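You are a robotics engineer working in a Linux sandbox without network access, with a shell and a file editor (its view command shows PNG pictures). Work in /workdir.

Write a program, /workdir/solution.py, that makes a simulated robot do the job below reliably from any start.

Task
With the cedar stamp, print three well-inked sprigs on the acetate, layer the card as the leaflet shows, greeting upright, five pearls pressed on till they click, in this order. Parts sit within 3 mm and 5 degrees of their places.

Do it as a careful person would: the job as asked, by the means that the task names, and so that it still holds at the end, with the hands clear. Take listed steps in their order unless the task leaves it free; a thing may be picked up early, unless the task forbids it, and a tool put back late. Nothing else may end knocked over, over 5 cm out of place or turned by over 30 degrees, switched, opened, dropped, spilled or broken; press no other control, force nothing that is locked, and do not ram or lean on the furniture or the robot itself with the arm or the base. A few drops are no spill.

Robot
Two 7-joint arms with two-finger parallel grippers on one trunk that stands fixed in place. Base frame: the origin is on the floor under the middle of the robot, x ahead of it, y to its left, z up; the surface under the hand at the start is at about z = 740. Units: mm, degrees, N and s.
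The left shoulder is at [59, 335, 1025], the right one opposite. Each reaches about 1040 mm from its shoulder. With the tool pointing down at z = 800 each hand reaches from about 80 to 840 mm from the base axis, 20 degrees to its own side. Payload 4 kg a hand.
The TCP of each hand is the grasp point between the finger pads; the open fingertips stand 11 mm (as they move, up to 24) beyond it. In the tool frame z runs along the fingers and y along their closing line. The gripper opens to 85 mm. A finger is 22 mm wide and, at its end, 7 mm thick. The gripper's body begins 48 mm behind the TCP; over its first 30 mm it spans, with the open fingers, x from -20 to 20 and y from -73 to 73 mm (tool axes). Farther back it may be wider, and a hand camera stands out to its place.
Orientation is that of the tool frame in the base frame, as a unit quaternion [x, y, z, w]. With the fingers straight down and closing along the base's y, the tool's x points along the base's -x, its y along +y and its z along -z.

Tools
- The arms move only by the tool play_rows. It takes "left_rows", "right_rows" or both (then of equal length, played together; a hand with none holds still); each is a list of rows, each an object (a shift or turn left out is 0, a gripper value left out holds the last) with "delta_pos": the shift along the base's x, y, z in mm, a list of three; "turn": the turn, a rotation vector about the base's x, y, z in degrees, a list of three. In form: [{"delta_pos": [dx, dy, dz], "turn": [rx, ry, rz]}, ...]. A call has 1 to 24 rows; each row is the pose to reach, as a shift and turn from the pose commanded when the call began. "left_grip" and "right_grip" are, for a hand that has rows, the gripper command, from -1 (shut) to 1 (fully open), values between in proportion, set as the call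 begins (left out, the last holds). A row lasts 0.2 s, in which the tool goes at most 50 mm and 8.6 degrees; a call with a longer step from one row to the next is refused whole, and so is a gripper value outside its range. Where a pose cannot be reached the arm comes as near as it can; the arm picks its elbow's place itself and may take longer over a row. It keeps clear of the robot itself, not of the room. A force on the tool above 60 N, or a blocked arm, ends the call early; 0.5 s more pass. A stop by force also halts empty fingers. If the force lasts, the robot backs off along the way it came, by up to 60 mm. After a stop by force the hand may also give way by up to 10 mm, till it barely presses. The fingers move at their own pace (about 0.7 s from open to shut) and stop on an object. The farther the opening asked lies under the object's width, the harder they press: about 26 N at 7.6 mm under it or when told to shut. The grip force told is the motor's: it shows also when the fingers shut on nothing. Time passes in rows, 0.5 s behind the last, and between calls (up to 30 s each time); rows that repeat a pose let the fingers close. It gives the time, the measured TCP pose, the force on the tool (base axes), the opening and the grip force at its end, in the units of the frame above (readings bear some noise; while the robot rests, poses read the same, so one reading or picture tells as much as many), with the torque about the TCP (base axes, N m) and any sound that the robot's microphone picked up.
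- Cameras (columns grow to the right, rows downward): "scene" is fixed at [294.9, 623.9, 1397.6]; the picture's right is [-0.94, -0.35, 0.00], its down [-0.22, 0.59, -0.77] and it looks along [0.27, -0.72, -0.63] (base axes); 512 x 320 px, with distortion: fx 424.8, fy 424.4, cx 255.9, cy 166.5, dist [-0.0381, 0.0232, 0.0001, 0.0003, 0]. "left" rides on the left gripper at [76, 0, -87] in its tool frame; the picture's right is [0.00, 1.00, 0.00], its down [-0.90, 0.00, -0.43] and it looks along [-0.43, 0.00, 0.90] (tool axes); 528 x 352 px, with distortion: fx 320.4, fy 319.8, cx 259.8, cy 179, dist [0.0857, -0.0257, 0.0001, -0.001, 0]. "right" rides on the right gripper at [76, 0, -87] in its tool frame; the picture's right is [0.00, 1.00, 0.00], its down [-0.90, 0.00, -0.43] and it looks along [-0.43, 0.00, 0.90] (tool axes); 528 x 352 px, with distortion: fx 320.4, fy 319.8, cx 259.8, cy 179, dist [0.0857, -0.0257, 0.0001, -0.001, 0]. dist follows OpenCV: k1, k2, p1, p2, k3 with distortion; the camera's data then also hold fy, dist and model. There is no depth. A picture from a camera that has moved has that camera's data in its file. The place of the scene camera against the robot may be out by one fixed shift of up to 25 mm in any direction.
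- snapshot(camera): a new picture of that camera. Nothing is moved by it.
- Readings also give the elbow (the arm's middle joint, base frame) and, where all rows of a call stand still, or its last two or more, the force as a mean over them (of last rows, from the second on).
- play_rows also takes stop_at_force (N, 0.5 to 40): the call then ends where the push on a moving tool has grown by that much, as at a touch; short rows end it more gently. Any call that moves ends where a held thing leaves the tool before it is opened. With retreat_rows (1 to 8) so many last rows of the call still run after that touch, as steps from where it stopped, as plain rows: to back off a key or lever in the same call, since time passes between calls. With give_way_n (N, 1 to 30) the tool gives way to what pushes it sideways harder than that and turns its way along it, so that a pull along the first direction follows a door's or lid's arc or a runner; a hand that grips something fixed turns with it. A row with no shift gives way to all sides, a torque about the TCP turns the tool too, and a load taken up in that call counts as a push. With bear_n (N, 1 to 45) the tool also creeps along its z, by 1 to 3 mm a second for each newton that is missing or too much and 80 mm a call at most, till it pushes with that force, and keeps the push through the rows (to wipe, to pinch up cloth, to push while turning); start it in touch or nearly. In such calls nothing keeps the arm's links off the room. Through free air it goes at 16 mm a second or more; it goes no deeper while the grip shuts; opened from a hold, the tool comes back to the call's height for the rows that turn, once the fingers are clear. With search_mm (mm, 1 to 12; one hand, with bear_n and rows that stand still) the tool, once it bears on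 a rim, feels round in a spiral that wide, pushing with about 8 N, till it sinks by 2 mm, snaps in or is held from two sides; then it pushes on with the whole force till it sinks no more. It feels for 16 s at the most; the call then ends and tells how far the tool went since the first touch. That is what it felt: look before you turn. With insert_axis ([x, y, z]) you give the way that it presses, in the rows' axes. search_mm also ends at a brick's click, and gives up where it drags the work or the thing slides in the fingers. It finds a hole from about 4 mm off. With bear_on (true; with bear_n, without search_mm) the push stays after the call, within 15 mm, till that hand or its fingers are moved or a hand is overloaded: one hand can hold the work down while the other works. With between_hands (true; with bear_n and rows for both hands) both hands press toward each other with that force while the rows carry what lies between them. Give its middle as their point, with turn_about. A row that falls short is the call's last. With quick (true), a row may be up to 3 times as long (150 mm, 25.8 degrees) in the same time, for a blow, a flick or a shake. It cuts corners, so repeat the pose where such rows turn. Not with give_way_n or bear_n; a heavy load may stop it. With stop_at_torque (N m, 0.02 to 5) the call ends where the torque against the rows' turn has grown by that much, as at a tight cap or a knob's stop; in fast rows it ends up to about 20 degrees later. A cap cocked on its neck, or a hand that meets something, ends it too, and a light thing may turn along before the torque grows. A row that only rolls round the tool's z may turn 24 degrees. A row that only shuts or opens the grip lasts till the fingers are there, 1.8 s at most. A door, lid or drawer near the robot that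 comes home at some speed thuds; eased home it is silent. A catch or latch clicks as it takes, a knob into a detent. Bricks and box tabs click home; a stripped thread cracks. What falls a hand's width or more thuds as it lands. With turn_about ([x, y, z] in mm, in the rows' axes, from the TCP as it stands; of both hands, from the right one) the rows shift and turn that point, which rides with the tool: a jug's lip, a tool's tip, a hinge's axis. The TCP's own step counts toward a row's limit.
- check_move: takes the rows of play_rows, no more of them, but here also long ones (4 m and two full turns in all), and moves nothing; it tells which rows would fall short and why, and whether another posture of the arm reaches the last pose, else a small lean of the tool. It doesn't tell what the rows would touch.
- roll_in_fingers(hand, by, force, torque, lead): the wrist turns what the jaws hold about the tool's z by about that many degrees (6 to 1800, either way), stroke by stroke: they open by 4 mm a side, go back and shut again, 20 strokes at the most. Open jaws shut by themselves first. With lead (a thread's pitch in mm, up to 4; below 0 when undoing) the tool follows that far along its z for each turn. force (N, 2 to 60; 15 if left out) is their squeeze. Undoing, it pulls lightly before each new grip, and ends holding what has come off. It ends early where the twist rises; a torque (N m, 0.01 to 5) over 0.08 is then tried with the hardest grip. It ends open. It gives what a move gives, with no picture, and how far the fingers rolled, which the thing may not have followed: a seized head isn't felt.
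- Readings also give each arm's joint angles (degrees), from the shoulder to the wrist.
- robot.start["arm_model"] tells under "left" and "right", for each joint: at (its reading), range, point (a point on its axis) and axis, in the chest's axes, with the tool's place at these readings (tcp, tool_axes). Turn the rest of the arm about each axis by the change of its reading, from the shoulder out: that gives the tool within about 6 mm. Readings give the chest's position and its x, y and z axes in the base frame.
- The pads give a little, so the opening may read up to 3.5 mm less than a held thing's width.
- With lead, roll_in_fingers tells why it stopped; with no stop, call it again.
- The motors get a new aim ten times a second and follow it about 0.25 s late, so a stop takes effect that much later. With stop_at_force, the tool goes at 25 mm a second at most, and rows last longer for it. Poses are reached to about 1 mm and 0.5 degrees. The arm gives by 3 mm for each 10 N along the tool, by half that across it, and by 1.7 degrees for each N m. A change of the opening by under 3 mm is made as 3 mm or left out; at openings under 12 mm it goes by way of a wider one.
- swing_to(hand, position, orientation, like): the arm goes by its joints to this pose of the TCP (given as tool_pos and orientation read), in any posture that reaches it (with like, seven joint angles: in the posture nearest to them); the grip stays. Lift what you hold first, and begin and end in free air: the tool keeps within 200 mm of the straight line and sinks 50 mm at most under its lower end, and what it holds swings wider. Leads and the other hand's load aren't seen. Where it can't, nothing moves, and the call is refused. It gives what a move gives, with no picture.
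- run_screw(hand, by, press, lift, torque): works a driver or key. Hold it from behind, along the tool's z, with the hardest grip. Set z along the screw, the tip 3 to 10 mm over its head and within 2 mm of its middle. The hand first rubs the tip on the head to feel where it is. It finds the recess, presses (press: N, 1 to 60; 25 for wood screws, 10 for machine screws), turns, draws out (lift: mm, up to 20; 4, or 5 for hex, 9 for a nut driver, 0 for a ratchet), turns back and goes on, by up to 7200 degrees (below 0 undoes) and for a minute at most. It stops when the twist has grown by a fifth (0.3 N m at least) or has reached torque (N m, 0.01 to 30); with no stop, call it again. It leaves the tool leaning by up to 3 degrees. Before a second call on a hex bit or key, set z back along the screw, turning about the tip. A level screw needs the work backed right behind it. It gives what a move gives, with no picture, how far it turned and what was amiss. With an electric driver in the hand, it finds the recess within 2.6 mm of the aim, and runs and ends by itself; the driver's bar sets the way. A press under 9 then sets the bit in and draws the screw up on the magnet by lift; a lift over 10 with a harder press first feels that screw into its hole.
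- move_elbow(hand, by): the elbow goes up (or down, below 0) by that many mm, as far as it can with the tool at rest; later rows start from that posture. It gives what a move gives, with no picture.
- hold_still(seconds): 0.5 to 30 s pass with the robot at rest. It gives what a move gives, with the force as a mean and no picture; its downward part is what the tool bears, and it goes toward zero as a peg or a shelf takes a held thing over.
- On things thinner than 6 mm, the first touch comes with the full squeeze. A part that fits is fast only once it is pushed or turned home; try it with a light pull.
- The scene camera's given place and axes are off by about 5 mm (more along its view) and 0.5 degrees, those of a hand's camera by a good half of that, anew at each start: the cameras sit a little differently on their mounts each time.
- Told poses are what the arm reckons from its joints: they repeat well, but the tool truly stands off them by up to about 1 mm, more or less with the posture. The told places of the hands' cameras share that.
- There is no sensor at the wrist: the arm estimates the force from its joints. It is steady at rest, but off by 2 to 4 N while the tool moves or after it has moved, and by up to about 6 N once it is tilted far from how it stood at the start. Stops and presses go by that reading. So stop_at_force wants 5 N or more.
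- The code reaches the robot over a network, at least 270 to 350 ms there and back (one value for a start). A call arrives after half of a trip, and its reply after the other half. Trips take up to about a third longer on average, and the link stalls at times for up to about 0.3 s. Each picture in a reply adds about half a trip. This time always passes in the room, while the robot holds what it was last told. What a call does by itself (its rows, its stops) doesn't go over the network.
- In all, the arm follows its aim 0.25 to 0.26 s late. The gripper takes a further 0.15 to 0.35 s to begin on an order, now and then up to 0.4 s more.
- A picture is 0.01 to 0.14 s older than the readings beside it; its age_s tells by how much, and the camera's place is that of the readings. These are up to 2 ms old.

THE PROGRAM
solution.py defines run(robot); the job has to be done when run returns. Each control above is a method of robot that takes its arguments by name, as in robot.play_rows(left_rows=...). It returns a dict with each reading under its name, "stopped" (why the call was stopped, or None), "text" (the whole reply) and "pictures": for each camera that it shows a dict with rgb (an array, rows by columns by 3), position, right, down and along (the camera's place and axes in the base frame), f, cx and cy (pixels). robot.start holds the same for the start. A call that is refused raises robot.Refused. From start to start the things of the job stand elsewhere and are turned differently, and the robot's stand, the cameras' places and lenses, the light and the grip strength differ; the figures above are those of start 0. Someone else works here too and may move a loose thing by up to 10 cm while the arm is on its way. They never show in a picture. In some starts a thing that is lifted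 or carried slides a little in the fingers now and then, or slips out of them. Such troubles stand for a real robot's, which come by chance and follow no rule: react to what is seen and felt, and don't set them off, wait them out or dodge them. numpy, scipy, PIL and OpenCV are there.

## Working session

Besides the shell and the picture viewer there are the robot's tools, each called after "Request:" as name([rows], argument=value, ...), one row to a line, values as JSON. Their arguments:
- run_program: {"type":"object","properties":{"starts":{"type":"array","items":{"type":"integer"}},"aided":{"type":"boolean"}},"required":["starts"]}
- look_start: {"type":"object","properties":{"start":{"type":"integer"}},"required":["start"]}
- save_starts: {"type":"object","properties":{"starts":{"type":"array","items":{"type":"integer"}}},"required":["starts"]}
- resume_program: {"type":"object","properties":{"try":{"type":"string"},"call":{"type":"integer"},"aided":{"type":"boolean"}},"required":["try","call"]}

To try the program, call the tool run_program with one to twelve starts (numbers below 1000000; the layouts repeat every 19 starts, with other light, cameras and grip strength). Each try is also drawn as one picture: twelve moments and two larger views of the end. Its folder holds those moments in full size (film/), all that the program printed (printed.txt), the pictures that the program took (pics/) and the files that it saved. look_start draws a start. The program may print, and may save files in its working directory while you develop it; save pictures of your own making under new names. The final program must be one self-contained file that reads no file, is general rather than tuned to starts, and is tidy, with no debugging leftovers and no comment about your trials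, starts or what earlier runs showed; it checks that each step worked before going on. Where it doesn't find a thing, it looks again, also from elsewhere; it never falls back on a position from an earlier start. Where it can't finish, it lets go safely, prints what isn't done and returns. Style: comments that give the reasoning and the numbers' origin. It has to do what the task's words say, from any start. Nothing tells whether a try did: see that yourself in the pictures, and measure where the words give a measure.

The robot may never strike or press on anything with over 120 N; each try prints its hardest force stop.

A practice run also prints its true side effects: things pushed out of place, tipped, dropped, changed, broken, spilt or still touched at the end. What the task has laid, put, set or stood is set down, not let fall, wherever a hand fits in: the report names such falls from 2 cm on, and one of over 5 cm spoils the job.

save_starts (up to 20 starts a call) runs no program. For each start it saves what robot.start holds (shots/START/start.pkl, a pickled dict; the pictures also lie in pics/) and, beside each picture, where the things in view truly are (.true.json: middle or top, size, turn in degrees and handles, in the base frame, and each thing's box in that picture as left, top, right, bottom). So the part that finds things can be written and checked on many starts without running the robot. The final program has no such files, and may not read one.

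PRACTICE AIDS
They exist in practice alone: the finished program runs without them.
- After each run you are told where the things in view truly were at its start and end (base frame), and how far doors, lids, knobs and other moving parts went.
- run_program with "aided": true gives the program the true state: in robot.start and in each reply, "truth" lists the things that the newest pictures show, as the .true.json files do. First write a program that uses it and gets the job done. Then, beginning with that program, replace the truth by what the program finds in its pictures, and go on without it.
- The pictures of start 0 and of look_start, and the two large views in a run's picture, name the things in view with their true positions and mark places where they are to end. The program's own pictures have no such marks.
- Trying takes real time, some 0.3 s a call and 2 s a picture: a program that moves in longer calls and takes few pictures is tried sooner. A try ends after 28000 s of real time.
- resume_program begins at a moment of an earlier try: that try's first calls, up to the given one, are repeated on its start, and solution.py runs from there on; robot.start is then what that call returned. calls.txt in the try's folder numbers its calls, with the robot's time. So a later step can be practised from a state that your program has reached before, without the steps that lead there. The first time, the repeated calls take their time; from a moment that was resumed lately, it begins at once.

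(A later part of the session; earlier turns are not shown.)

```bash
cd /workdir; cat src/e.py
```

```text
# ---------------------------------------------------------------- the job

# From the leaflet, bottom layer first: x on the card, and the height of the underside.
LAYERS = [(GREEN_BAND, 52.5, 0), (RED_BAND, -46.5, 0), (WINDOW, 0, 5), (GOLD_FRAME, 0, 14),
          (HOLLY, 56, 18), (GREETING, -56, 18)]
PINS = PEGS[:2] + [(56, 0)] + PEGS[2:]  # the third is the holly's own
# The leaflet draws the sprigs at (25, +-26), turned by 127 degrees, and at (-9, 0). There the
# stamp's block would land on the window's rim. Set square to it and moved by under 3 mm, the
# block clears it by 3.7 mm, and the prints are as far apart as drawn.
SPRIGS = [(25, 23.5, -90), (-11, 0, 0), (25, -23.5, 90)]
FILM, FELT = 1, 10                      # the film's top over the window's underside; the felt's over the tin
BOARD = 0, 0, 175, 310                  # a box round the card's middle: x, y, half x, half y
# Such boxes and their heights for what is fixed on the board: the wall along its far edge,
# the pairs of rails that the layers lie on, and the blocks of the card's nest.
FIXTURES = [(172, 0, 5, 310, 24)]
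FIXTURES += [(x, y + side * 35, half, 3, RAIL_HIGH) for side in (-1, 1)
             for x, y, half in ((122, 0, 14), (-125, 0, 14), (118, -200, 18), (40, -200, 23), (-80, -200, 70))]
FIXTURES += [(a * x, b * y, half_x, half_y, CARD_THICK) for a in (-1, 1) for b in (-1, 1)
             for x, y, half_x, half_y in ((72, 40, 4, 10), (40, 72, 10, 4))]
FINGER = (0, 7), (6, 12), (20, 15), (34, 15)  # a finger's thickness at heights over its tip
HOVER = 55                              # from this far over a grip the camera sees the whole thing
OVER_PARTS, OVER_PEGS = 26, 52          # carrying heights over the board; they allow for a slide of 6 mm
BLOCKED = 30                            # a plan's cost for a finger that has no room; more than all else
MEETING = pose(470, 0, 1000, pitch=40)  # for a hand-over: there neither wrist is near its stop
LAYER_SQUEEZE = 15                      # N; the holly band begins to buckle at about 24
# Where else to try when a hole misses its peg: rings round the aim, finer than the play.
RETRIES = [(0, 0)] * 2 + [(radius * np.cos(angle), radius * np.sin(angle))
                          for radius, count in ((0.7, 4), (1.4, 8)) for angle in np.arange(count) * 2 * np.pi / count]
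# A pearl finds its pin from 1 mm off, so these tries lie on a honeycomb of 1.2 mm. It is seen
# aslant, so most of its error lies along the hand's x, which is tried first.
PEARL_RETRIES = sorted(((1.2 * i + 0.6 * (j % 2), 1.05 * j) for i in range(-3, 4) for j in range(-2, 3)),
                       key=lambda aside: np.hypot(aside[0], 1.6 * aside[1]))[:25]


@dataclass
class Plan:
    cost: float
    arm: Arm = None
    grip: np.ndarray = None   # the hand's pose in the thing's frame
    span: float = None        # the thing's width between the fingers
    opening: float = None     # of the fingers on their way down
    goals: list = None        # the poses that the thing is to be taken to


def grips_on(shape, makeshift):
    """Yields (x, y, yaw, width, cost) for the ways to take a shape from above. A makeshift
    grip, far off the middle, will do for moving a layer but not for threading it."""
    if shape is PEARL:
        for aside, yaw in itertools.product((0, -4, 4) if makeshift else (0,), range(0, 360, 15)):
            x, y, _ = carry(pose(yaw=yaw), (aside, 0, 0))  # the pads are wider than it, which tells beside a wall
            yield x, y, yaw, shape.width, abs(aside) / 2
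    elif shape is STAMP:
        for yaw in (0, 180):
            yield 0, 0, yaw, 2 * shape.half_y, 0
            yield 0, 0, yaw + 90, 2 * shape.half_x, 1
    else:  # across a band, or across one of a frame's four rims; at the middle it hangs level
        middle = (shape.half_x + shape.window) / 2 if shape.window else 0
        alongs = (0, -9, 9, -20, 20, -32, 32, -50, 50, -62, 62)[:3 if not makeshift else 7 if shape.window else None]
        for rim, along, yaw in itertools.product(range(4 if shape.window else 1), alongs, (-90, 90)):
            x, y, _ = carry(pose(yaw=90 * rim), (middle, along, 0))
            yield x, y, yaw + 90 * rim, shape.width, (along / 16) ** 2 + rim % 2 / 2


@functools.cache
def leaning_grips(shape, tilt, makeshift):
    """All hand poses on a shape that lies at a tilt, with their spans and costs.

    The far row is out of reach with the fingers straight down, so the hand may lean. A lean
    about the closing line keeps the pads flat on the thing. A roll is a makeshift, for a layer
    that leans on something: the pads then hold it by two opposite edges.
    """
    toppled, rough = tilt > 60, makeshift and shape.holes
    # The tips over the underside: clear of the window's rim when printing, of the top bands
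    # under a pearl, and of the film. Other layers are covered over their whole edge.
    lift = 0.5 if toppled else {STAMP: 12, PEARL: 2, WINDOW: 2.3}.get(shape, -0.5)
    rolls = range(-tilt, tilt + 1, 5) if rough else (0,)
    leans = range(-40, 41, 8) if rough else range(-24, 25, 4)
    grips, spans, costs = [], [], []
    for (x, y, yaw, width, cost), lean, roll in itertools.product(grips_on(shape, makeshift), leans, rolls):
        if toppled and yaw % 180:  # a toppled pearl is taken by its flanks
            continue
        sine, cosine = abs(np.sin(np.radians(roll))), np.cos(np.radians(roll))
        span, depth = width * cosine + shape.thick * sine, (width * sine + shape.thick * cosine) / 2 - lift
        if lift > 0 or rough:  # it is the tips' lowest corner that is to be there
            depth -= 9 * abs(np.sin(np.radians(lean)))
        grip = pose(x, y, -shape.thick / 2, yaw, 0, roll) @ pose(z=-depth, pitch=lean) @ pose(z=tip_length(span))
        grips.append(inv(ON_ITS_SIDE) @ grip if toppled else grip)
        spans.append(span)
        costs.append(cost + abs(lean) / 12 + (min(abs(lean), 28) / 14) ** 2 + np.sqrt(abs(roll)))
    return np.array(grips), np.array(spans), np.array(costs)


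@functools.cache
def pushing_poses():
    """Hand poses, and their costs, that put the shut fingers' leading corner 1.2 mm over the
    origin, to push along x. The hand leans forwards only, so that this corner is the lowest."""
    ways = list(itertools.product((0, -4, 4, -8, 8), range(0, 25, 4), (0, 180)))
    return (np.array([pose(0, y, 1.2, 0, lean) @ pose(-9, 0, tip_length(0), yaw) for y, lean, yaw in ways]),
            np.array([abs(y) / 4 + lean / 8 for y, lean, _ in ways]))


def finger_points(hands, openings):
    """For each hand pose, points through both fingers; too close for a peg to pass between."""
    x, side, out, up = np.array([(x, side, share * thick, height) for x in np.linspace(-10, 10, 5) for side in (-1, 1)
                                 for share in (0, 0.5, 1) for height, thick in FINGER]).T
    openings = np.reshape(openings, (-1, 1))
    points = np.stack(np.broadcast_arrays(x, side * (openings / 2 + out), up - tip_length(openings)), -1)
    return points @ hands[:, :3, :3].transpose(0, 2, 1) + hands[:, None, :3, 3]


def any_turn(frame, after=np.eye(4)):
    """Choices of goals for a pearl, whose turn does not matter."""
    return [[frame @ pose(yaw=yaw) @ after] for yaw in range(0, 360, 15)]


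class Job:
    def __init__(self, robot):
        self.arms, self.refused = [Arm(robot, "left"), Arm(robot, "right")], robot.Refused
        self.card = Thing(CARD, pose(620, 0, 740 + BOARD_THICK + CARD_THICK))  # only where to look first
        self.board = shifted(self.card.frame, z=-CARD_THICK)  # its top, under the card's nest
        self.things = [self.card]
        self.strength = None  # the hardest squeeze, known from the first grip on the stamp
        self.snags = []       # where fingertips have come down on something
        self.label = None     # the picture on the held stamp
        self.first_hold = None
        self.to_do = ["the sprigs"] + [f"the {shape.name}" for shape, *_ in LAYERS] + ["the pearls"]

    def run(self):
        self.get_bearings()
        self.print_sprigs()
        self.done()
        seats = {}
        for shape, x, level in LAYERS:
            seats[shape] = self.lay(shape, x, level)
            self.done()
        self.set_pearls(seats[HOLLY])
        self.done()

    def done(self):
        print("done:", self.to_do.pop(0))

    # ---- looking

    def over_board(self, height):
        return self.board[2, 3] + height

    def floor(self, points, others=()):
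        """The height, under points, of the table, the board and these things on them."""
        heights = self.over_board(np.where(in_box(carry(inv(self.board), points), *BOARD), 0, -BOARD_THICK))
        for other in others:
            local, top = carry(inv(levelled(other.footing)), points), other.footing[2, 3]
            if other.shape is WINDOW:
                heights = np.maximum(heights, (top - WINDOW.thick + FILM) * in_box(local, 0, 0, 50, 50))
            heights = np.maximum(heights, (top + FELT * (other.shape is PAD)) * other.shape.face(local))
        return heights

    def others(self, thing):
        return [other for other in self.things if other.known and other is not thing]

    def spare_place(self, thing):
        """Where to lay a thing down for a better grip. Once the window is on the card, the board
        is flat and free where that lay; before, there is only the thing's own place, if any."""
        window = self.thing(WINDOW)
        if f"the {WINDOW.name}" in self.to_do:
            return thing.home
        return levelled(window.home, self.floor(window.home[:3, 3]) + thing.shape.thick)

    def thing(self, shape):
        return next(thing for thing in self.things if thing.shape is shape)

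    def pearls(self):
        return [thing for thing in self.things if thing.shape is PEARL]

    def take_over(self, arm):
        """One arm works at a time; the other waits at its side."""
        for other in self.arms:
            if other is not arm:
                other.park()

    def view_from(self, arm, station):
        self.take_over(arm)
        arm.travel(station, self.over_board(100), 85)
        return arm.look()

    def get_bearings(self):
        for arm in self.arms:
            arm.unfold()
        views = []
        for arm in self.arms:  # two pictures of each half of the table
            pair = [self.view_from(arm, pose(620, arm.side * 200, 980, arm.side * 90)),
                    self.view_from(arm, pose(640, arm.side * 150, 980, 180, 10))]
            arm.camera.learn_wood(pair)
            views += pair
        if not any(self.spot(self.card, picture) for picture in views[::-1]):
            self.search(self.card)
        for arm in self.arms[::-1]:
            self.calibrate_on_card(arm)
        for shape in [STAMP, PAD] + [layer[0] for layer in LAYERS] + [PEARL] * len(PINS):
            thing = Thing(shape, self.board)
            self.things.append(thing)
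            if not any(self.spot(thing, picture) for picture in views):
                with contextlib.suppress(Trouble):  # it may come into view once others are gone
                    self.search(thing)

    def calibrate_on_card(self, arm):
        """The cameras sit several mm off their told places. Four views of the pegs give that
        error, a touch gives the card's height, and the pictures give its printed notes."""
        for height in (100, 115):
            pictures, fits = [], []
            self.board = levelled(self.card.frame, self.over_board(0))
            for yaw in (270, 180, 90, 30):
                picture = self.view_from(arm, self.board @ pose(z=CARD_THICK + height, yaw=arm.side * yaw) @ pose(8))
                for fit in itertools.islice(recognise(picture, self.card, self.floor), 1):
                    pictures.append(picture)
                    fits.append(fit)
            if len(fits) < 3:
                self.search(self.card)
                continue
            over = levelled(fits[-1].frame) @ pose(z=tip_length(0), yaw=arm.side * 90)
            arm.move(shifted(over, z=45), opening=0)
            arm.move(shifted(over, z=18))  # along its view a camera may be out by 10 mm and more
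            if arm.lower(shifted(over, z=-26)):
                raise Trouble("the card is not where it was seen")
            top = arm.pose[2, 3] - tip_length(0)
            arm.rise(70, 25)
            card = calibrate(pictures, fits, top)
            if card.match > 0.75:
                self.card.frame, self.board = card.frame, shifted(card.frame, z=-CARD_THICK)
                frames = [fit_outline([picture], CARD, card.frame, [1, 1, 1, 0.1, 0.1, 1], (2, 1.5, 1)).frame
                          for picture in pictures]
                arm.camera.notes = Pattern.learn(pictures, frames, 58, 62, 11)
                return
        raise Trouble(f"the {arm.name} camera cannot make out the card's pegs")

    def spot(self, thing, picture, seen=0.6):
        """Updates a thing's pose from a picture; False if the picture does not show it."""
        unmoved = thing.known and not thing.toppled and refine([picture], thing.shape, thing.frame, seen, thing.fallen)
        floor = functools.partial(self.floor, others=self.others(thing) if thing.fallen else ())
        fits = [unmoved] if unmoved else recognise(picture, thing, floor, seen)
        fits = (fit for fit in fits if self.may_be(thing, picture, fit))
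        if thing.shape is PEARL:  # they are all alike
            fits = sorted(fits, key=lambda fit: gap(fit.frame, thing.frame)[0])
        for fit in fits:
            thing.frame, thing.known = fit.frame, True
            if thing.fallen and thing.shape.holes:  # one picture tells its distance poorly, but the floor limits that
                feet = carry(fit.frame, corners(thing.shape.half_x, thing.shape.half_y, -thing.shape.thick))
                thing.frame = picture.at_height(fit.frame, fit.frame[2, 3] + max(0, *(self.floor(feet) - feet[:, 2])))
            return True
        return False

    def may_be(self, thing, picture, fit):
        """It must not be another of its kind, nor drawn on the leaflet, which stands from 40 mm
        behind the board. A blank band, or a poor likeness of a pearl, counts only near where one fell."""
        others = [other.frame for other in self.others(thing) if other.shape is thing.shape]
        vague = thing.shape is BLANK or thing.shape is PEARL and fit.match < 0.72
        return (all(gap(picture.at_height(fit.frame, other[2, 3]), other)[0] > 14 for other in others)
                and (thing is self.card or (inv(self.board) @ fit.frame)[0, 3] < BOARD[2] + 40)
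                and not (vague and gap(fit.frame, thing.frame)[0] > 150))

    def look_closer(self, thing, pictures):
        """One picture leaves a thing's height unsure by 4 mm; two from different heights tell it."""
        if thing.shape.holes:
            fit = fit_outline(pictures, thing.shape, thing.frame, [4, 4, 5, 4, 4, 2], (3, 1.5, 1, 1))
            fit = fit if fit.match > 0.65 else None
< truncated lines 267-530 >
...     return
        raise Trouble("the stamp leaves no print")

    def stamp_at(self, places):
        """Inks the stamp afresh for each place on the window, prints there, and puts it back."""
        stamp, window, pad = self.thing(STAMP), self.thing(WINDOW), self.thing(PAD)

        def aims():
            home = [stamp.frame if stamp.home is None else stamp.home]
            sprigs = [] if stamp.fallen else [window.frame @ place for place in places]
            return [[home + sprigs], [home + sprigs[:1]]]

        for _ in range(10):
            for thing in (window, pad):
                if not thing.known:
                    self.search(thing)
            try:
                arm = self.pick(stamp, aims).arm
                # After a fall it may sit askew in the fingers, so it is first put back.
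                if not stamp.fallen and self.learn_label(arm):
                    while places and self.ink(arm, pad) and self.press_sprig(arm, window, places[0]):
                        places.pop(0)
                self.put_down(arm, stamp.home, OVER_PARTS)
                stamp.fallen = False
                if not places:
                    return
            except Dropped as trouble:
                print(trouble)
        raise Trouble("the stamp could not be brought to print")

    def learn_label(self, arm):
        """Measures the stamp in the hand, and keeps its top's picture to notice any sliding."""
        picture = arm.look()
        fit = drawn_sprig().fit([picture], picture.hand @ arm.hold, [2, 2, 3, 0.7, 0.7, 2])
        if fit.seen < 0.45:
            return False
        arm.hold = self.first_hold = inv(picture.hand) @ fit.frame
        self.label = Pattern.learn([picture], [fit.frame], 18, 14, 9)
        return True

    def aim_stamp(self, arm, thing, place):
        """Brings the stamp to 6 mm over a pose on a thing, looking there and on the way. Returns
        the hand's pose at contact, or None if the thing is gone or the stamp has slid too far."""
        def contact(height=0):
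            return shifted(thing.frame @ place @ inv(arm.hold), z=height)

        for _ in range(4):
            if not np.isfinite(arm.strain(contact())):
                return None
            self.bring(arm, shifted(thing.frame @ place, z=16), OVER_PARTS)
            moved = self.look_past_stamp(arm, thing)
            if moved < 8 and arm.settle(contact(6), tolerance=0.6):
                moved = self.look_past_stamp(arm, thing)
                if moved < 2:
                    return contact()
            if np.isinf(moved):
                return None
        return None

    def look_past_stamp(self, arm, thing):
        """Measures the held stamp and the thing under it. Returns how far that lies from where
        it was taken to be (mm or degrees); infinitely far if either is not as it should be."""
        expected, picture = thing.frame, arm.look()
        if not self.measure_hold(arm, picture) or max(gap(self.first_hold, arm.hold)) > 3.5:
            return np.inf
        picture.hide(carry(picture.hand @ arm.hold, corners(21, 19, 0, -STAMP.thick)))
        thing.known = self.spot(thing, picture, 0.3)
        return max(gap(expected, thing.frame)) if thing.known else np.inf

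    def stamping_force(self):
        """Firm, but short of the 0.6 of their squeeze at which the stamp begins to slide in the fingers."""
        return min(15, 0.53 * self.strength)

    def ink(self, arm, pad):
        """Ink builds up dab by dab, and four fill the die; from 8 N on the force hardly matters."""
        top = FELT + STAMP.thick
        turns = [pose(z=top, yaw=yaw) for yaw in (0, 90, 180, 270)]
        place = min(turns, key=lambda place: arm.strain(pad.frame @ place @ inv(arm.hold))
                    + abs(arm.coordinates(pad.frame @ place @ inv(arm.hold))[5] - arm.coordinates(arm.pose)[5]) / 180)
        contact = self.aim_stamp(arm, pad, place)
        if contact is None:
            return False
        for along in (-9, -3, 3, 9):
            dab = shifted(contact, *(along * pad.frame[:3, 1]))
            arm.move(shifted(dab, z=5))
            if arm.lower(shifted(dab, z=-9)) or arm.pose[2, 3] - dab[2, 3] > 4:
                pad.known = False
                return False
            arm.bear(self.stamping_force(), 1.6)
            arm.rise(10, 7)
        return True

    def press_sprig(self, arm, window, place):
        """One print: straight down, a steady press of some seconds, and straight up."""
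        contact = self.aim_stamp(arm, window, place)
        if contact is None:
            return False
        arm.settle(shifted(contact, z=6), tolerance=0.6)
        if arm.lower(shifted(contact, z=-9)) or arm.pose[2, 3] - contact[2, 3] > 3.5:  # not on the film
            window.known = False
            return False
        arm.bear(self.stamping_force(), 4.8)
        arm.rise(22, 4)
        return True

    # ---- layers

    def lay(self, shape, x, level):
        """Puts a layer on its pegs. Returns its pose on the card, as both show in one picture."""
        thing, place = self.thing(shape), pose(x, 0, level + shape.thick)

        def aims():
            spare, tilt = self.spare_place(thing), tilt_of(thing.frame)
            leans = (0, -tilt, tilt) if tilt > 15 else (0,)  # held by two edges, it is let go aslant
            ways = [] if spare is None else itertools.product((0, 180), leans)
            return [[[self.card.frame @ place]], [[spare @ pose(yaw=yaw, pitch=lean)] for yaw, lean in ways]]

        for _ in range(8):
            try:
                plan = self.pick(thing, aims)
                arm, goal, origin = plan.arm, plan.goals[0], thing.frame
                if gap(goal, self.card.frame @ place)[0] > 20:
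                    self.put_down(arm, goal)
                elif not self.thread(arm, x, level):
                    self.put_down(arm, origin, OVER_PEGS + 30)  # a frame that has tipped hangs that much lower
                else:
                    arm.let_go()
                    if self.is_seated(arm, thing, place):
                        return inv(self.card.frame) @ thing.frame
                    thing.fallen = True
            except Dropped as trouble:
                print(trouble)
            except Lost:
                if not (thing.fallen and shape.marks):
                    raise
                with contextlib.suppress(Dropped):
                    self.turn_over(thing)
        raise Trouble(f"the {shape.name} does not go down on its pegs")

    def turn_over(self, band):
        """A band that has landed face down is held up between the arms. The other hand takes
        it from the other side, a finger's width further along, and lays it down face up."""
        blank = Thing(BLANK, band.frame, fallen=True)
        giver = self.pick(blank, lambda: [[], [[]]]).arm
        taker = next(arm for arm in self.arms if arm is not giver)
        lean = np.degrees(np.arctan(giver.hold[2, 1] / giver.hold[0, 1]))  # of the band in the fingers
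        giver.rise(120, 25)
        giver.travel(MEETING @ pose(yaw=giver.side * 90, pitch=90 + lean), 0)
        face = giver.pose @ giver.hold @ pose(z=-BLANK.thick, pitch=180)
        along = carry(inv(giver.hold), (0, 0, -tip_length(giver.opening)))[1]
        target = MEETING @ pose(yaw=taker.side * 90, pitch=90)
        target[:3, 3] = carry(face, (0, along - np.copysign(36, along), -BLANK.thick / 2))
        # The tips go 10 mm past its middle, which allows for a slant and for both arms' errors.
        target = target @ pose(z=tip_length(BLANK.width) - 10)
        taker.travel(target @ pose(z=60), 0, BLANK.width + 24)
        taker.lower(target, 3)
        if taker.take(giver.opening, LAYER_SQUEEZE / self.strength):
            taker.held, taker.hold = band, inv(taker.pose) @ face
            holder, idle = taker, giver
        else:
            holder, idle = giver, taker
        idle.held = None
        idle.grip(BLANK.width + 24)
        idle.move(idle.pose @ pose(z=60))
        idle.park()
        gone = self.thing(WINDOW if holder.side > 0 else GOLD_FRAME)  # its place, on that arm's side, is free by now
        hand = levelled(gone.home) @ pose(z=tip_length(BLANK.width) - gone.shape.thick, yaw=holder.side * 90)
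        self.put_down(holder, hand @ pose(-holder.hold[0, 3]) @ holder.hold)
        band.frame = (band if holder is taker else blank).frame

    def thread(self, arm, x, level):
        """Lowers the held layer over its pegs. A hole that is more than its play off catches on
        the peg's shoulder; the layer is then lifted, measured again and tried a little aside."""
        shape = arm.held.shape

        def at(z, aside=(0, 0)):
            return self.card.frame @ pose(x + aside[0], aside[1], z + shape.thick)

        def height():
            return (inv(self.card.frame) @ arm.pose @ arm.hold)[2, 3] - shape.thick

        self.bring(arm, at(PIN_TOP + 6), OVER_PEGS)
        for aside in RETRIES:
            picture = arm.look()
            if not (self.measure_hold(arm, picture) and self.track_card(picture)):
                return False
            to_hand, holes = inv(arm.hold), carry(arm.hold, [(*hole, 0) for hole in shape.holes])
            arm.settle(at(PIN_TOP + 4, aside) @ to_hand, holes, 1)
            if arm.lower(at(SHOULDER + 2.5, aside) @ to_hand):
                arm.settle(at(SHOULDER + 2.5, aside) @ to_hand, holes)
                arm.lower(at(SHOULDER - 4, aside) @ to_hand, 0.8)
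                if height() < SHOULDER - 2 and self.hangs_level(arm):
                    arm.lower(shifted(arm.pose, z=level - 2 - height()))
                    if height() < level + 10:  # a fingertip may land first; the pegs guide the rest
                        return True
            arm.rise(PIN_TOP + 6 - height(), 3)
        return False

    def hangs_level(self, arm):
        """A layer that catches at one end tips in the fingers before the arm feels it."""
        self.measure_hold(arm, arm.look())
        return np.ptp(carry(arm.pose @ arm.hold, [(*hole, 0) for hole in arm.held.shape.holes])[:, 2]) < 2.8

    def is_seated(self, arm, thing, place):
        """Looks twice on the way up. The task allows 3 mm; no corner may be off by more than 2.5."""
        pictures = []
        for _ in range(2):
            arm.rise(HOVER / 2)
            pictures.append(arm.look())
        self.track_card(pictures[-1])
        goal = thing.frame = self.card.frame @ place
        points = corners(thing.shape.half_x, 56, 0)
        return self.look_closer(thing, pictures) and abs(carry(thing.frame, points) - carry(goal, points)).max() < 2.5

    # ---- pearls

    def set_pearls(self, holly):
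        """Presses a pearl onto each peg, and one onto the pin of the holly band, whose pose on the card is given."""
        pearls = self.pearls()
        # The pin that is hardest to reach comes first, and gets the handiest pearl.
        places = [pose(*((x, y) if y else holly[:2, 3]), SHOULDER + PEARL_HIGH)
                  for x, y in sorted(PINS, key=lambda pin: (-pin[0], pin[1]))]
        for place in places:
            choices = any_turn(self.card.frame @ place)
            pearl = min(pearls, key=lambda thing: (not thing.known, self.plan(thing, choices).cost))
            pearls.remove(pearl)
            try:
                self.set_pearl(pearl, place)
            except Trouble as trouble:
                print(trouble)
                self.give_up()
        # A last look, from high enough to leave the hand well clear of the card.
        picture = self.view_from(self.arms[1], self.board @ pose(z=170, yaw=-90))
        missing = sum(colour_share(picture, PEARL, carry(self.card.frame @ place, grid(4, 4, 1, -PEARL_RADIUS))) < 0.4
                      for place in places)
        if missing:
            raise Trouble(f"{missing} of the pearls are not on")

    def set_pearl(self, pearl, place):
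        spare = self.spare_place(pearl)

        def aims():
            if not pearl.toppled:
                return [any_turn(self.card.frame @ place), any_turn(spare)]
            # Let go within 30 degrees of upright, it rights itself. Else it is laid handier first.
            return [any_turn(spare, pose(pitch=-tilt)) for tilt in (15, 30)] + [any_turn(spare, ON_ITS_SIDE)]

        for _ in range(10):
            try:
                plan = self.pick(pearl, aims)
                arm, goal = plan.arm, plan.goals[0]
                if gap(goal, spare)[0] > 20:
                    origin = pearl.frame
                    if self.press_pearl(arm, place @ pose(yaw=yaw_of(goal) - yaw_of(self.card.frame))):
                        arm.let_go()
                        arm.rise(HOVER)
                        pearl.frame = self.card.frame @ place
                        return
                    goal = origin
                self.put_down(arm, goal)
                pearl.known, pearl.fallen = False, True
            except Dropped as trouble:
                print(trouble)
        raise Trouble("a pearl does not click onto its pin")

    def press_pearl(self, arm, place):
        """A pearl slides freely over its pin and clicks at 6 to 10 N. Off centre it stands on
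        the pin's tip, 8 mm higher; it is then tried a little aside."""
        rise = PIN_TOP - SHOULDER

        def hand_at(height, aside=(0, 0)):
            hand = self.card.frame @ pose(z=height) @ place @ inv(arm.hold)
            return shifted(hand, *carry(pose(yaw=yaw_of(hand)), (*aside, 0)))

        self.bring(arm, self.card.frame @ pose(z=rise + 12) @ place, OVER_PEGS)
        for aside in PEARL_RETRIES:
            if abs(arm.opening - PEARL.width) > 1.2:  # it has slid down to its dome, or sits askew
                return False
            picture = arm.look()
            self.measure_hold(arm, picture)
            self.track_card(picture)
            arm.settle(hand_at(rise + 6, aside), [arm.hold[:3, 3]])
            arm.heard = ""
            arm.lower(hand_at(-2, aside), 0.8)
            height = arm.pose[2, 3] - hand_at(0)[2, 3]
            if height < rise / 2 and self.clicks(arm):
                return True
            arm.rise(hand_at(rise + 8)[2, 3] - arm.pose[2, 3], 4)
            if not rise / 2 <= height <= rise + 2.5:  # it is not held as it was thought to be
                return False
        return False

    @staticmethod
    def clicks(arm):
        """Presses ever harder until the pearl is heard to snap on; the arm gives 0.5 mm for each N."""
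        for force in (13, 19, 26):
            arm.lower(shifted(arm.pose, z=-force * 0.8), force / 22, force)
            if "snap" in arm.heard or "click" in arm.heard:
                return True
        return False


def run(robot):
    job = Job(robot)
    try:
        job.run()
    except Exception as trouble:  # whatever the cause, the hands must let go safely
        print(f"{trouble}; not done: {', '.join(job.to_do)}")
        job.give_up()
```

```bash
cd /workdir; sed -n 262,535p src/e.py
```

```text
    def look_closer(self, thing, pictures):
        """One picture leaves a thing's height unsure by 4 mm; two from different heights tell it."""
        if thing.shape.holes:
            fit = fit_outline(pictures, thing.shape, thing.frame, [4, 4, 5, 4, 4, 2], (3, 1.5, 1, 1))
            fit = fit if fit.match > 0.65 else None
        else:
            fit = refine(pictures if thing.fallen else pictures[-1:], thing.shape, thing.frame, 0.2, thing.fallen)
        thing.known = bool(fit)
        if fit:
            thing.frame = levelled(fit.frame) if tilt_of(fit.frame) < 1.5 else fit.frame
        return thing.known

    def search(self, thing):
        """Looks along the table, first near where a thing was last, then from the other side."""
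        thing.known = False
        x, middle, z = self.board[:3, 3] + (0, 0, 180)
        for turn in (90, 270):
            for y in sorted(middle + np.arange(-440, 441, 110), key=lambda y: abs(y - thing.frame[1, 3])):
                arm = self.arms[int(y < 0)]
                station = pose(x, y, z, arm.side * turn)
                if np.isfinite(arm.strain(station)) and self.spot(thing, self.view_from(arm, station)):
                    return
        raise Lost(f"the {thing.shape.name} is nowhere to be seen")

    def view_of(self, thing):
        """A close picture from right over a thing, which is measured in it."""
        for _ in range(3):
            stations = [(arm, shifted(pose(yaw=arm.side * yaw), *thing.frame[:3, 3] + 75 * UP))
                        for arm in self.arms for yaw in (90, 180)]
            arm, station = min(stations, key=lambda choice: choice[0].posture(choice[1])[0])
            expected, picture = thing.frame, self.view_from(arm, station)
            if not self.spot(thing, picture, 0.45):
                self.search(thing)
            elif gap(expected, thing.frame)[0] < 15:
                return picture
        raise Trouble(f"the {thing.shape.name} cannot be seen from close by")

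    def track_card(self, picture):
        """The card has 1 mm of play in its nest, so its notes are read anew before each step.
        If they show further off, the board has been nudged, and all on it has gone along."""
        expected, fits = levelled(self.card.frame), []
        for x, y, _ in sorted(grid(28, 28, 4).reshape(-1, 3), key=norm):
            fits.append(picture.camera.notes.fit([picture], shifted(expected, x, y), [2, 2, 1, 0.1, 0.1, 1]))
            if fits[-1].match > 0.25:  # one stave matches only a fifth of the next
                break
        fit = max(fits, key=lambda fit: fit.seen)
        if fit.seen <= 0.06:
            return False
        if gap(expected, fit.frame)[0] > 4:
            nudge = levelled(fit.frame, expected[2, 3]) @ inv(expected)
            self.board = nudge @ self.board
            for thing in self.things:
                thing.frame = nudge @ thing.frame
        self.card.frame = fit.frame
        return True

    def measure_hold(self, arm, picture):
        """Updates the held thing's pose in the hand; False if it cannot be made out."""
        shape, fits = arm.held.shape, []
        # The pads leave it free to slide along x and z and to turn about y.
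        middle = pose(z=3 - tip_length(arm.opening))
        for x, z, pitch in itertools.product((0, -6, 6), (0, -5), (0, -7, 7, -15, 15)):
            guess = picture.hand @ middle @ pose(x, 0, z, 0, pitch) @ inv(middle) @ arm.hold
            if shape is STAMP:
                fit = self.label.fit([picture], guess, [3, 1, 3, 1, 3, 2])
            elif shape is PEARL:
                fit = fit_outline([picture], shape, guess, [2, 2, 0.7, 0.3, 0.3, 0.1], (3, 1.5, 1))
            else:  # one picture tells its height worse than the two before the grip did
                fit = fit_outline([picture], replace(shape, half_x=shape.half_x - shape.squash / 2), guess,
                                  [4, 3, 0.3, 2, 3, 3], (4, 2, 1, 1), inv(arm.hold) @ middle)
            if fit.seen > 0.2 and fit.match > 0.6:  # a slide has to be borne out clearly
                fits.append((fit.match - 0.15 * bool(x or z or pitch), fit.frame))
                if fits[-1][0] > 0.7:
                    break
        if fits:
            arm.hold = inv(picture.hand) @ max(fits, key=lambda scored: scored[0])[1]
        return bool(fits)

    # ---- taking and putting down

    def plan(self, thing, choices, makeshift=False):
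        """The best arm and grip for a thing. Each choice is a list of poses to take it to."""
        grips, spans, costs = leaning_grips(thing.shape, 5 * round(tilt_of(thing.frame) / 5), makeshift)
        frame = thing.frame if tilt_of(thing.frame) > 4 else levelled(thing.frame)
        hands = frame @ grips
        # A roll must bring the hand nearer to upright, or one tip would stay above the edge.
        costs = np.where(abs(hands[:, 2, 1]) < abs(grips[:, :2, 1] @ frame[2, :2]) + 0.02, costs, np.inf)
        # The fingers come down 6 mm off its sides, or 2.5 mm where there is no room for that.
        openings, skyline = np.array([spans + 12, spans + 5]), self.skyline(thing)
        crowding = np.array([self.crowding(skyline, hands, opening) + rank for rank, opening in enumerate(openings)])
        best = Plan(np.inf)
        for arm in self.arms:
            taking = costs + crowding.min(0) + np.maximum(arm.strain(hands), arm.strain(shifted(hands, z=HOVER)))
            for goals in choices:
                total = taking + sum(arm.strain(shifted(goal @ grips, z=25)) for goal in goals)
                if thing.shape is PEARL and not thing.toppled:  # with the camera over the card, to read its notes
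                    eyes = goals[0] @ grips @ arm.camera.on_hand
                    total = total + norm(eyes[:, :2, 3] - self.card.frame[:2, 3], axis=1) / 60
                k = total.argmin()
                if total[k] < best.cost:
                    best = Plan(total[k], arm, grips[k], spans[k], openings[crowding[:, k].argmin(), k], goals)
        return best

    def skyline(self, thing):
        """Returns a function that gives the height of all but this thing under points near it."""
        half, middle = 180, thing.frame[:3, 3]
        points = grid(half, half, 1) + middle
        on_board, on_card = carry(inv(self.board), points), carry(inv(self.card.frame), points)
        heights = self.floor(points, self.others(thing))
        for *box, height in FIXTURES:
            heights = np.maximum(heights, self.over_board(height) * in_box(on_board, *box))
        for x, y in PEGS:
            heights[in_box(on_card, x, y, PEG_RADIUS, PEG_RADIUS)] = self.over_board(CARD_THICK + PIN_TOP)
        heights = cv2.dilate(heights, np.ones((4, 4)), anchor=(1, 1))  # 1.5 mm to spare

        def under(places):
            cells = (places - middle + half).astype(int).clip(0, 2 * half)
            return heights[cells[..., 0], cells[..., 1]]

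        return under

    def crowding(self, skyline, hands, openings):
        """Costs, by hand pose, for fingers that would come down on something else."""
        fingers = finger_points(hands, openings)
        under = skyline(fingers)
        # Tips may go a little under a layer that lies on rails, or on the board itself.
        blocked = (fingers[..., 2] < under - 3) & (under > self.over_board(1))
        snagged = sum((norm((fingers - snag)[..., :2], axis=2) < 3).any(1) for snag in self.snags)
        return BLOCKED * (blocked.any(1) + blocked.mean(1)) + 3 * snagged

    def push_clear(self, thing, limit):
        """Pushes a hemmed-in thing by one edge, with shut fingers, to where they fit round it.
        Returns False if it has no free way, or if that would cost more than a limit."""
        shape, skyline = thing.shape, self.skyline(thing)
        sole = carry(thing.frame, grid(shape.half_x - 3, shape.half_y - 3, 1.5, -shape.thick))
        aslant = abs(thing.frame[2, 0]) > 0.3  # a band that lies so is pushed by an end, along its lower edge
        if aslant:
            sole = sole[sole[..., 2] < sole[..., 2].mean()]
        support, bottom = skyline(sole).max(), sole[..., 2].min()
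        if abs(bottom - support) > 6:  # it leans on something, or hangs on a peg
            return False
        origin = shifted(thing.frame, z=support - bottom) if aslant else levelled(thing.frame, support + shape.thick)
        best, (pushers, costs) = Plan(limit), pushing_poses()
        for side, length in itertools.product((1, 3) if aslant else range(4), (25, 55, 85)):
            foot = levelled(origin, support) @ pose(yaw=90 * side) @ pose(-(shape.half_x, shape.half_y)[side % 2] - 6)
            steps = [pose(*(step * foot[:3, 0])) for step in range(0, length + 6, 5)]
            thing.frame = goal = steps[-2] @ origin
            highest = max(skyline(carry(step, sole)).max() for step in steps)
            if highest > support or self.floor(goal[:3, 3]) < min(support, self.over_board(0)):
                continue
            pushing = (costs + self.plan(thing, [[goal]], True).cost + length / 40
                       + np.max([self.crowding(skyline, step @ foot @ pushers, 0) for step in steps], 0))
            for arm in self.arms:
                total = pushing + arm.strain(shifted(foot @ pushers, z=HOVER)) + arm.strain(steps[-1] @ foot @ pushers)
                if total.min() < best.cost:
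                    start = foot @ pushers[total.argmin()]
                    best = Plan(total.min(), arm, goals=[start, steps[-1] @ start, goal])
        thing.frame = origin
        if best.arm:
            arm, (start, end, thing.frame) = best.arm, best.goals
            self.take_over(arm)
            arm.travel(shifted(start, z=30), self.over_board(80), 0)
            arm.lower(start, 1.5)
            arm.settle(start, tolerance=1.5)
            arm.lower(end, 3, 12)
            arm.rise(HOVER)
        return bool(best.arm)

    def flatten(self, band, plan):
        """A band that is propped against pegs would rear up in a grip. When its upper edge is
        pressed down instead, its foot slides away and it comes to lie flat."""
        arm, shape, slope = plan.arm, band.shape, band.frame[2, 0]
        along = carry(plan.grip, (0, 0, -tip_length(plan.span)))[1]  # there no peg is in the way
        edge = carry(band.frame, (np.copysign(shape.half_x, slope), along, -shape.thick / 2))
        touch = shifted(arm.pose, *(edge - carry(arm.pose, (0, 0, -tip_length(0)))))
        arm.move(shifted(touch, z=40), opening=0)
        arm.lower(shifted(touch, z=CARD_THICK - shape.width * abs(slope)), 2)
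        arm.rise(HOVER)
        band.known = False

    def pick(self, thing, aims):
        """Takes a thing and lifts it a little. Returns the plan that it went by.

        aims() gives lists of choices for the thing as it lies. All but the first are detours,
        worth taking only to get round a blocked grip or the end of the arm's reach.
        """
        shape = thing.shape
        for attempt in range(12):
            if not thing.known:
                self.search(thing)
            plans = [self.plan(thing, choices, rank > 0) for rank, choices in enumerate(aims())]
            plan = plans[np.argmin([plan.cost + 8 * rank for rank, plan in enumerate(plans)])]
            if not plan.arm:
                raise Trouble(f"the {shape.name} lies out of reach")
            arm, expected = plan.arm, thing.frame
            self.take_over(arm)
            arm.travel(shifted(expected @ plan.grip, z=HOVER), self.over_board(80), plan.opening)
            pictures = [arm.look()]
            thing.known = self.spot(thing, pictures[0], 0.45)
            if not thing.known or (np.array(gap(expected, thing.frame)) > (10, 25 if thing.toppled else 10)).any():
                continue
            if plan.cost > BLOCKED / 2 and shape is not PEARL and self.push_clear(thing, min(plan.cost, BLOCKED)):
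                continue
            if shape.holes and shape is not BLANK and tilt_of(thing.frame) > 35 and attempt < 5:
                self.flatten(thing, plan)
                continue
            free = arm.lower(shifted(thing.frame @ plan.grip, z=min(shape.thick + 12, 20)), 3)
            if free and self.look_closer(thing, pictures + [arm.look()]) and self.close_on(thing, plan):
                arm.rise(12, 4)
                return plan
            if thing.known:
                tips = [(0, side * (plan.opening / 2 + 4), -tip_length(plan.opening)) for side in (-1, 1)]
                self.snags.extend(carry(thing.frame @ plan.grip, tips))
            arm.rise(HOVER)
        raise Trouble(f"the {shape.name} could not be gripped")

    def close_on(self, thing, plan):
        """The last 18 mm down, and the grip. False if the fingers meet something, or miss."""
        shape, arm, target = thing.shape, plan.arm, thing.frame @ plan.grip
        tips = carry(target, corners(9, plan.span / 2, -tip_length(plan.span)))
        target = shifted(target, z=max(0, *(self.floor(tips) + 0.5 - tips[:, 2])))
        if not arm.settle(shifted(target, z=min(shape.thick + 6, 18)), tolerance=0.8):
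            return False
        arm.lower(target, 1.5)
        if arm.pose[2, 3] - target[2, 3] > 2:  # a tip may stand on a rail, but not on the thing
            return False
        if not arm.take(plan.span, LAYER_SQUEEZE / self.strength if shape.holes else 1):
            arm.grip(plan.opening)
            return False
        arm.held, arm.hold = thing, inv(arm.pose) @ thing.frame
        thing.home = thing.frame if thing.home is None else thing.home
        self.strength = self.strength or arm.squeeze
        return True

    def bring(self, arm, frame, clearance):
        """Carries the held thing to a pose, with its underside that far over the board."""
        target = frame @ inv(arm.hold)
        arm.travel(target, target[2, 3] + self.over_board(clearance) + arm.held.shape.thick - frame[2, 3])

    def put_down(self, arm, frame, clearance=OVER_PEGS):
        """Feels for the floor from 14 mm up, as the thing may have slid down in the fingers."""
        thing = arm.held
        self.bring(arm, shifted(frame, z=14), clearance)
        arm.lower(shifted(frame @ inv(arm.hold), z=-9))
        arm.let_go(12)
        arm.rise(HOVER)
        thing.frame = frame

    def give_up(self):
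        """Sets down whatever is held, right where it is, and takes the hands away."""
        for arm in self.arms:
            with contextlib.suppress(Trouble, self.refused):
                if arm.held:
                    arm.lower(shifted(arm.pose, z=-70), 2)
                    arm.let_go()
                    arm.rise(HOVER)
            with contextlib.suppress(self.refused):
                arm.park()

    # ---- printing

    def print_sprigs(self):
        places = [pose(x, y, FILM - WINDOW.thick, yaw) for x, y, yaw in SPRIGS]
        for _ in range(2):
            self.stamp_at([place @ pose(z=STAMP.thick) for place in places])
            picture = self.view_of(self.thing(WINDOW))
            places = [place for place in places if not shows_print(picture, self.thing(WINDOW).frame @ place)]
            if not places:
                return
        raise Trouble("the stamp leaves no print")

    def stamp_at(self, places):
        """Inks the stamp afresh for each place on the window, prints there, and puts it back."""
        stamp, window, pad = self.thing(STAMP), self.thing(WINDOW), self.thing(PAD)
```

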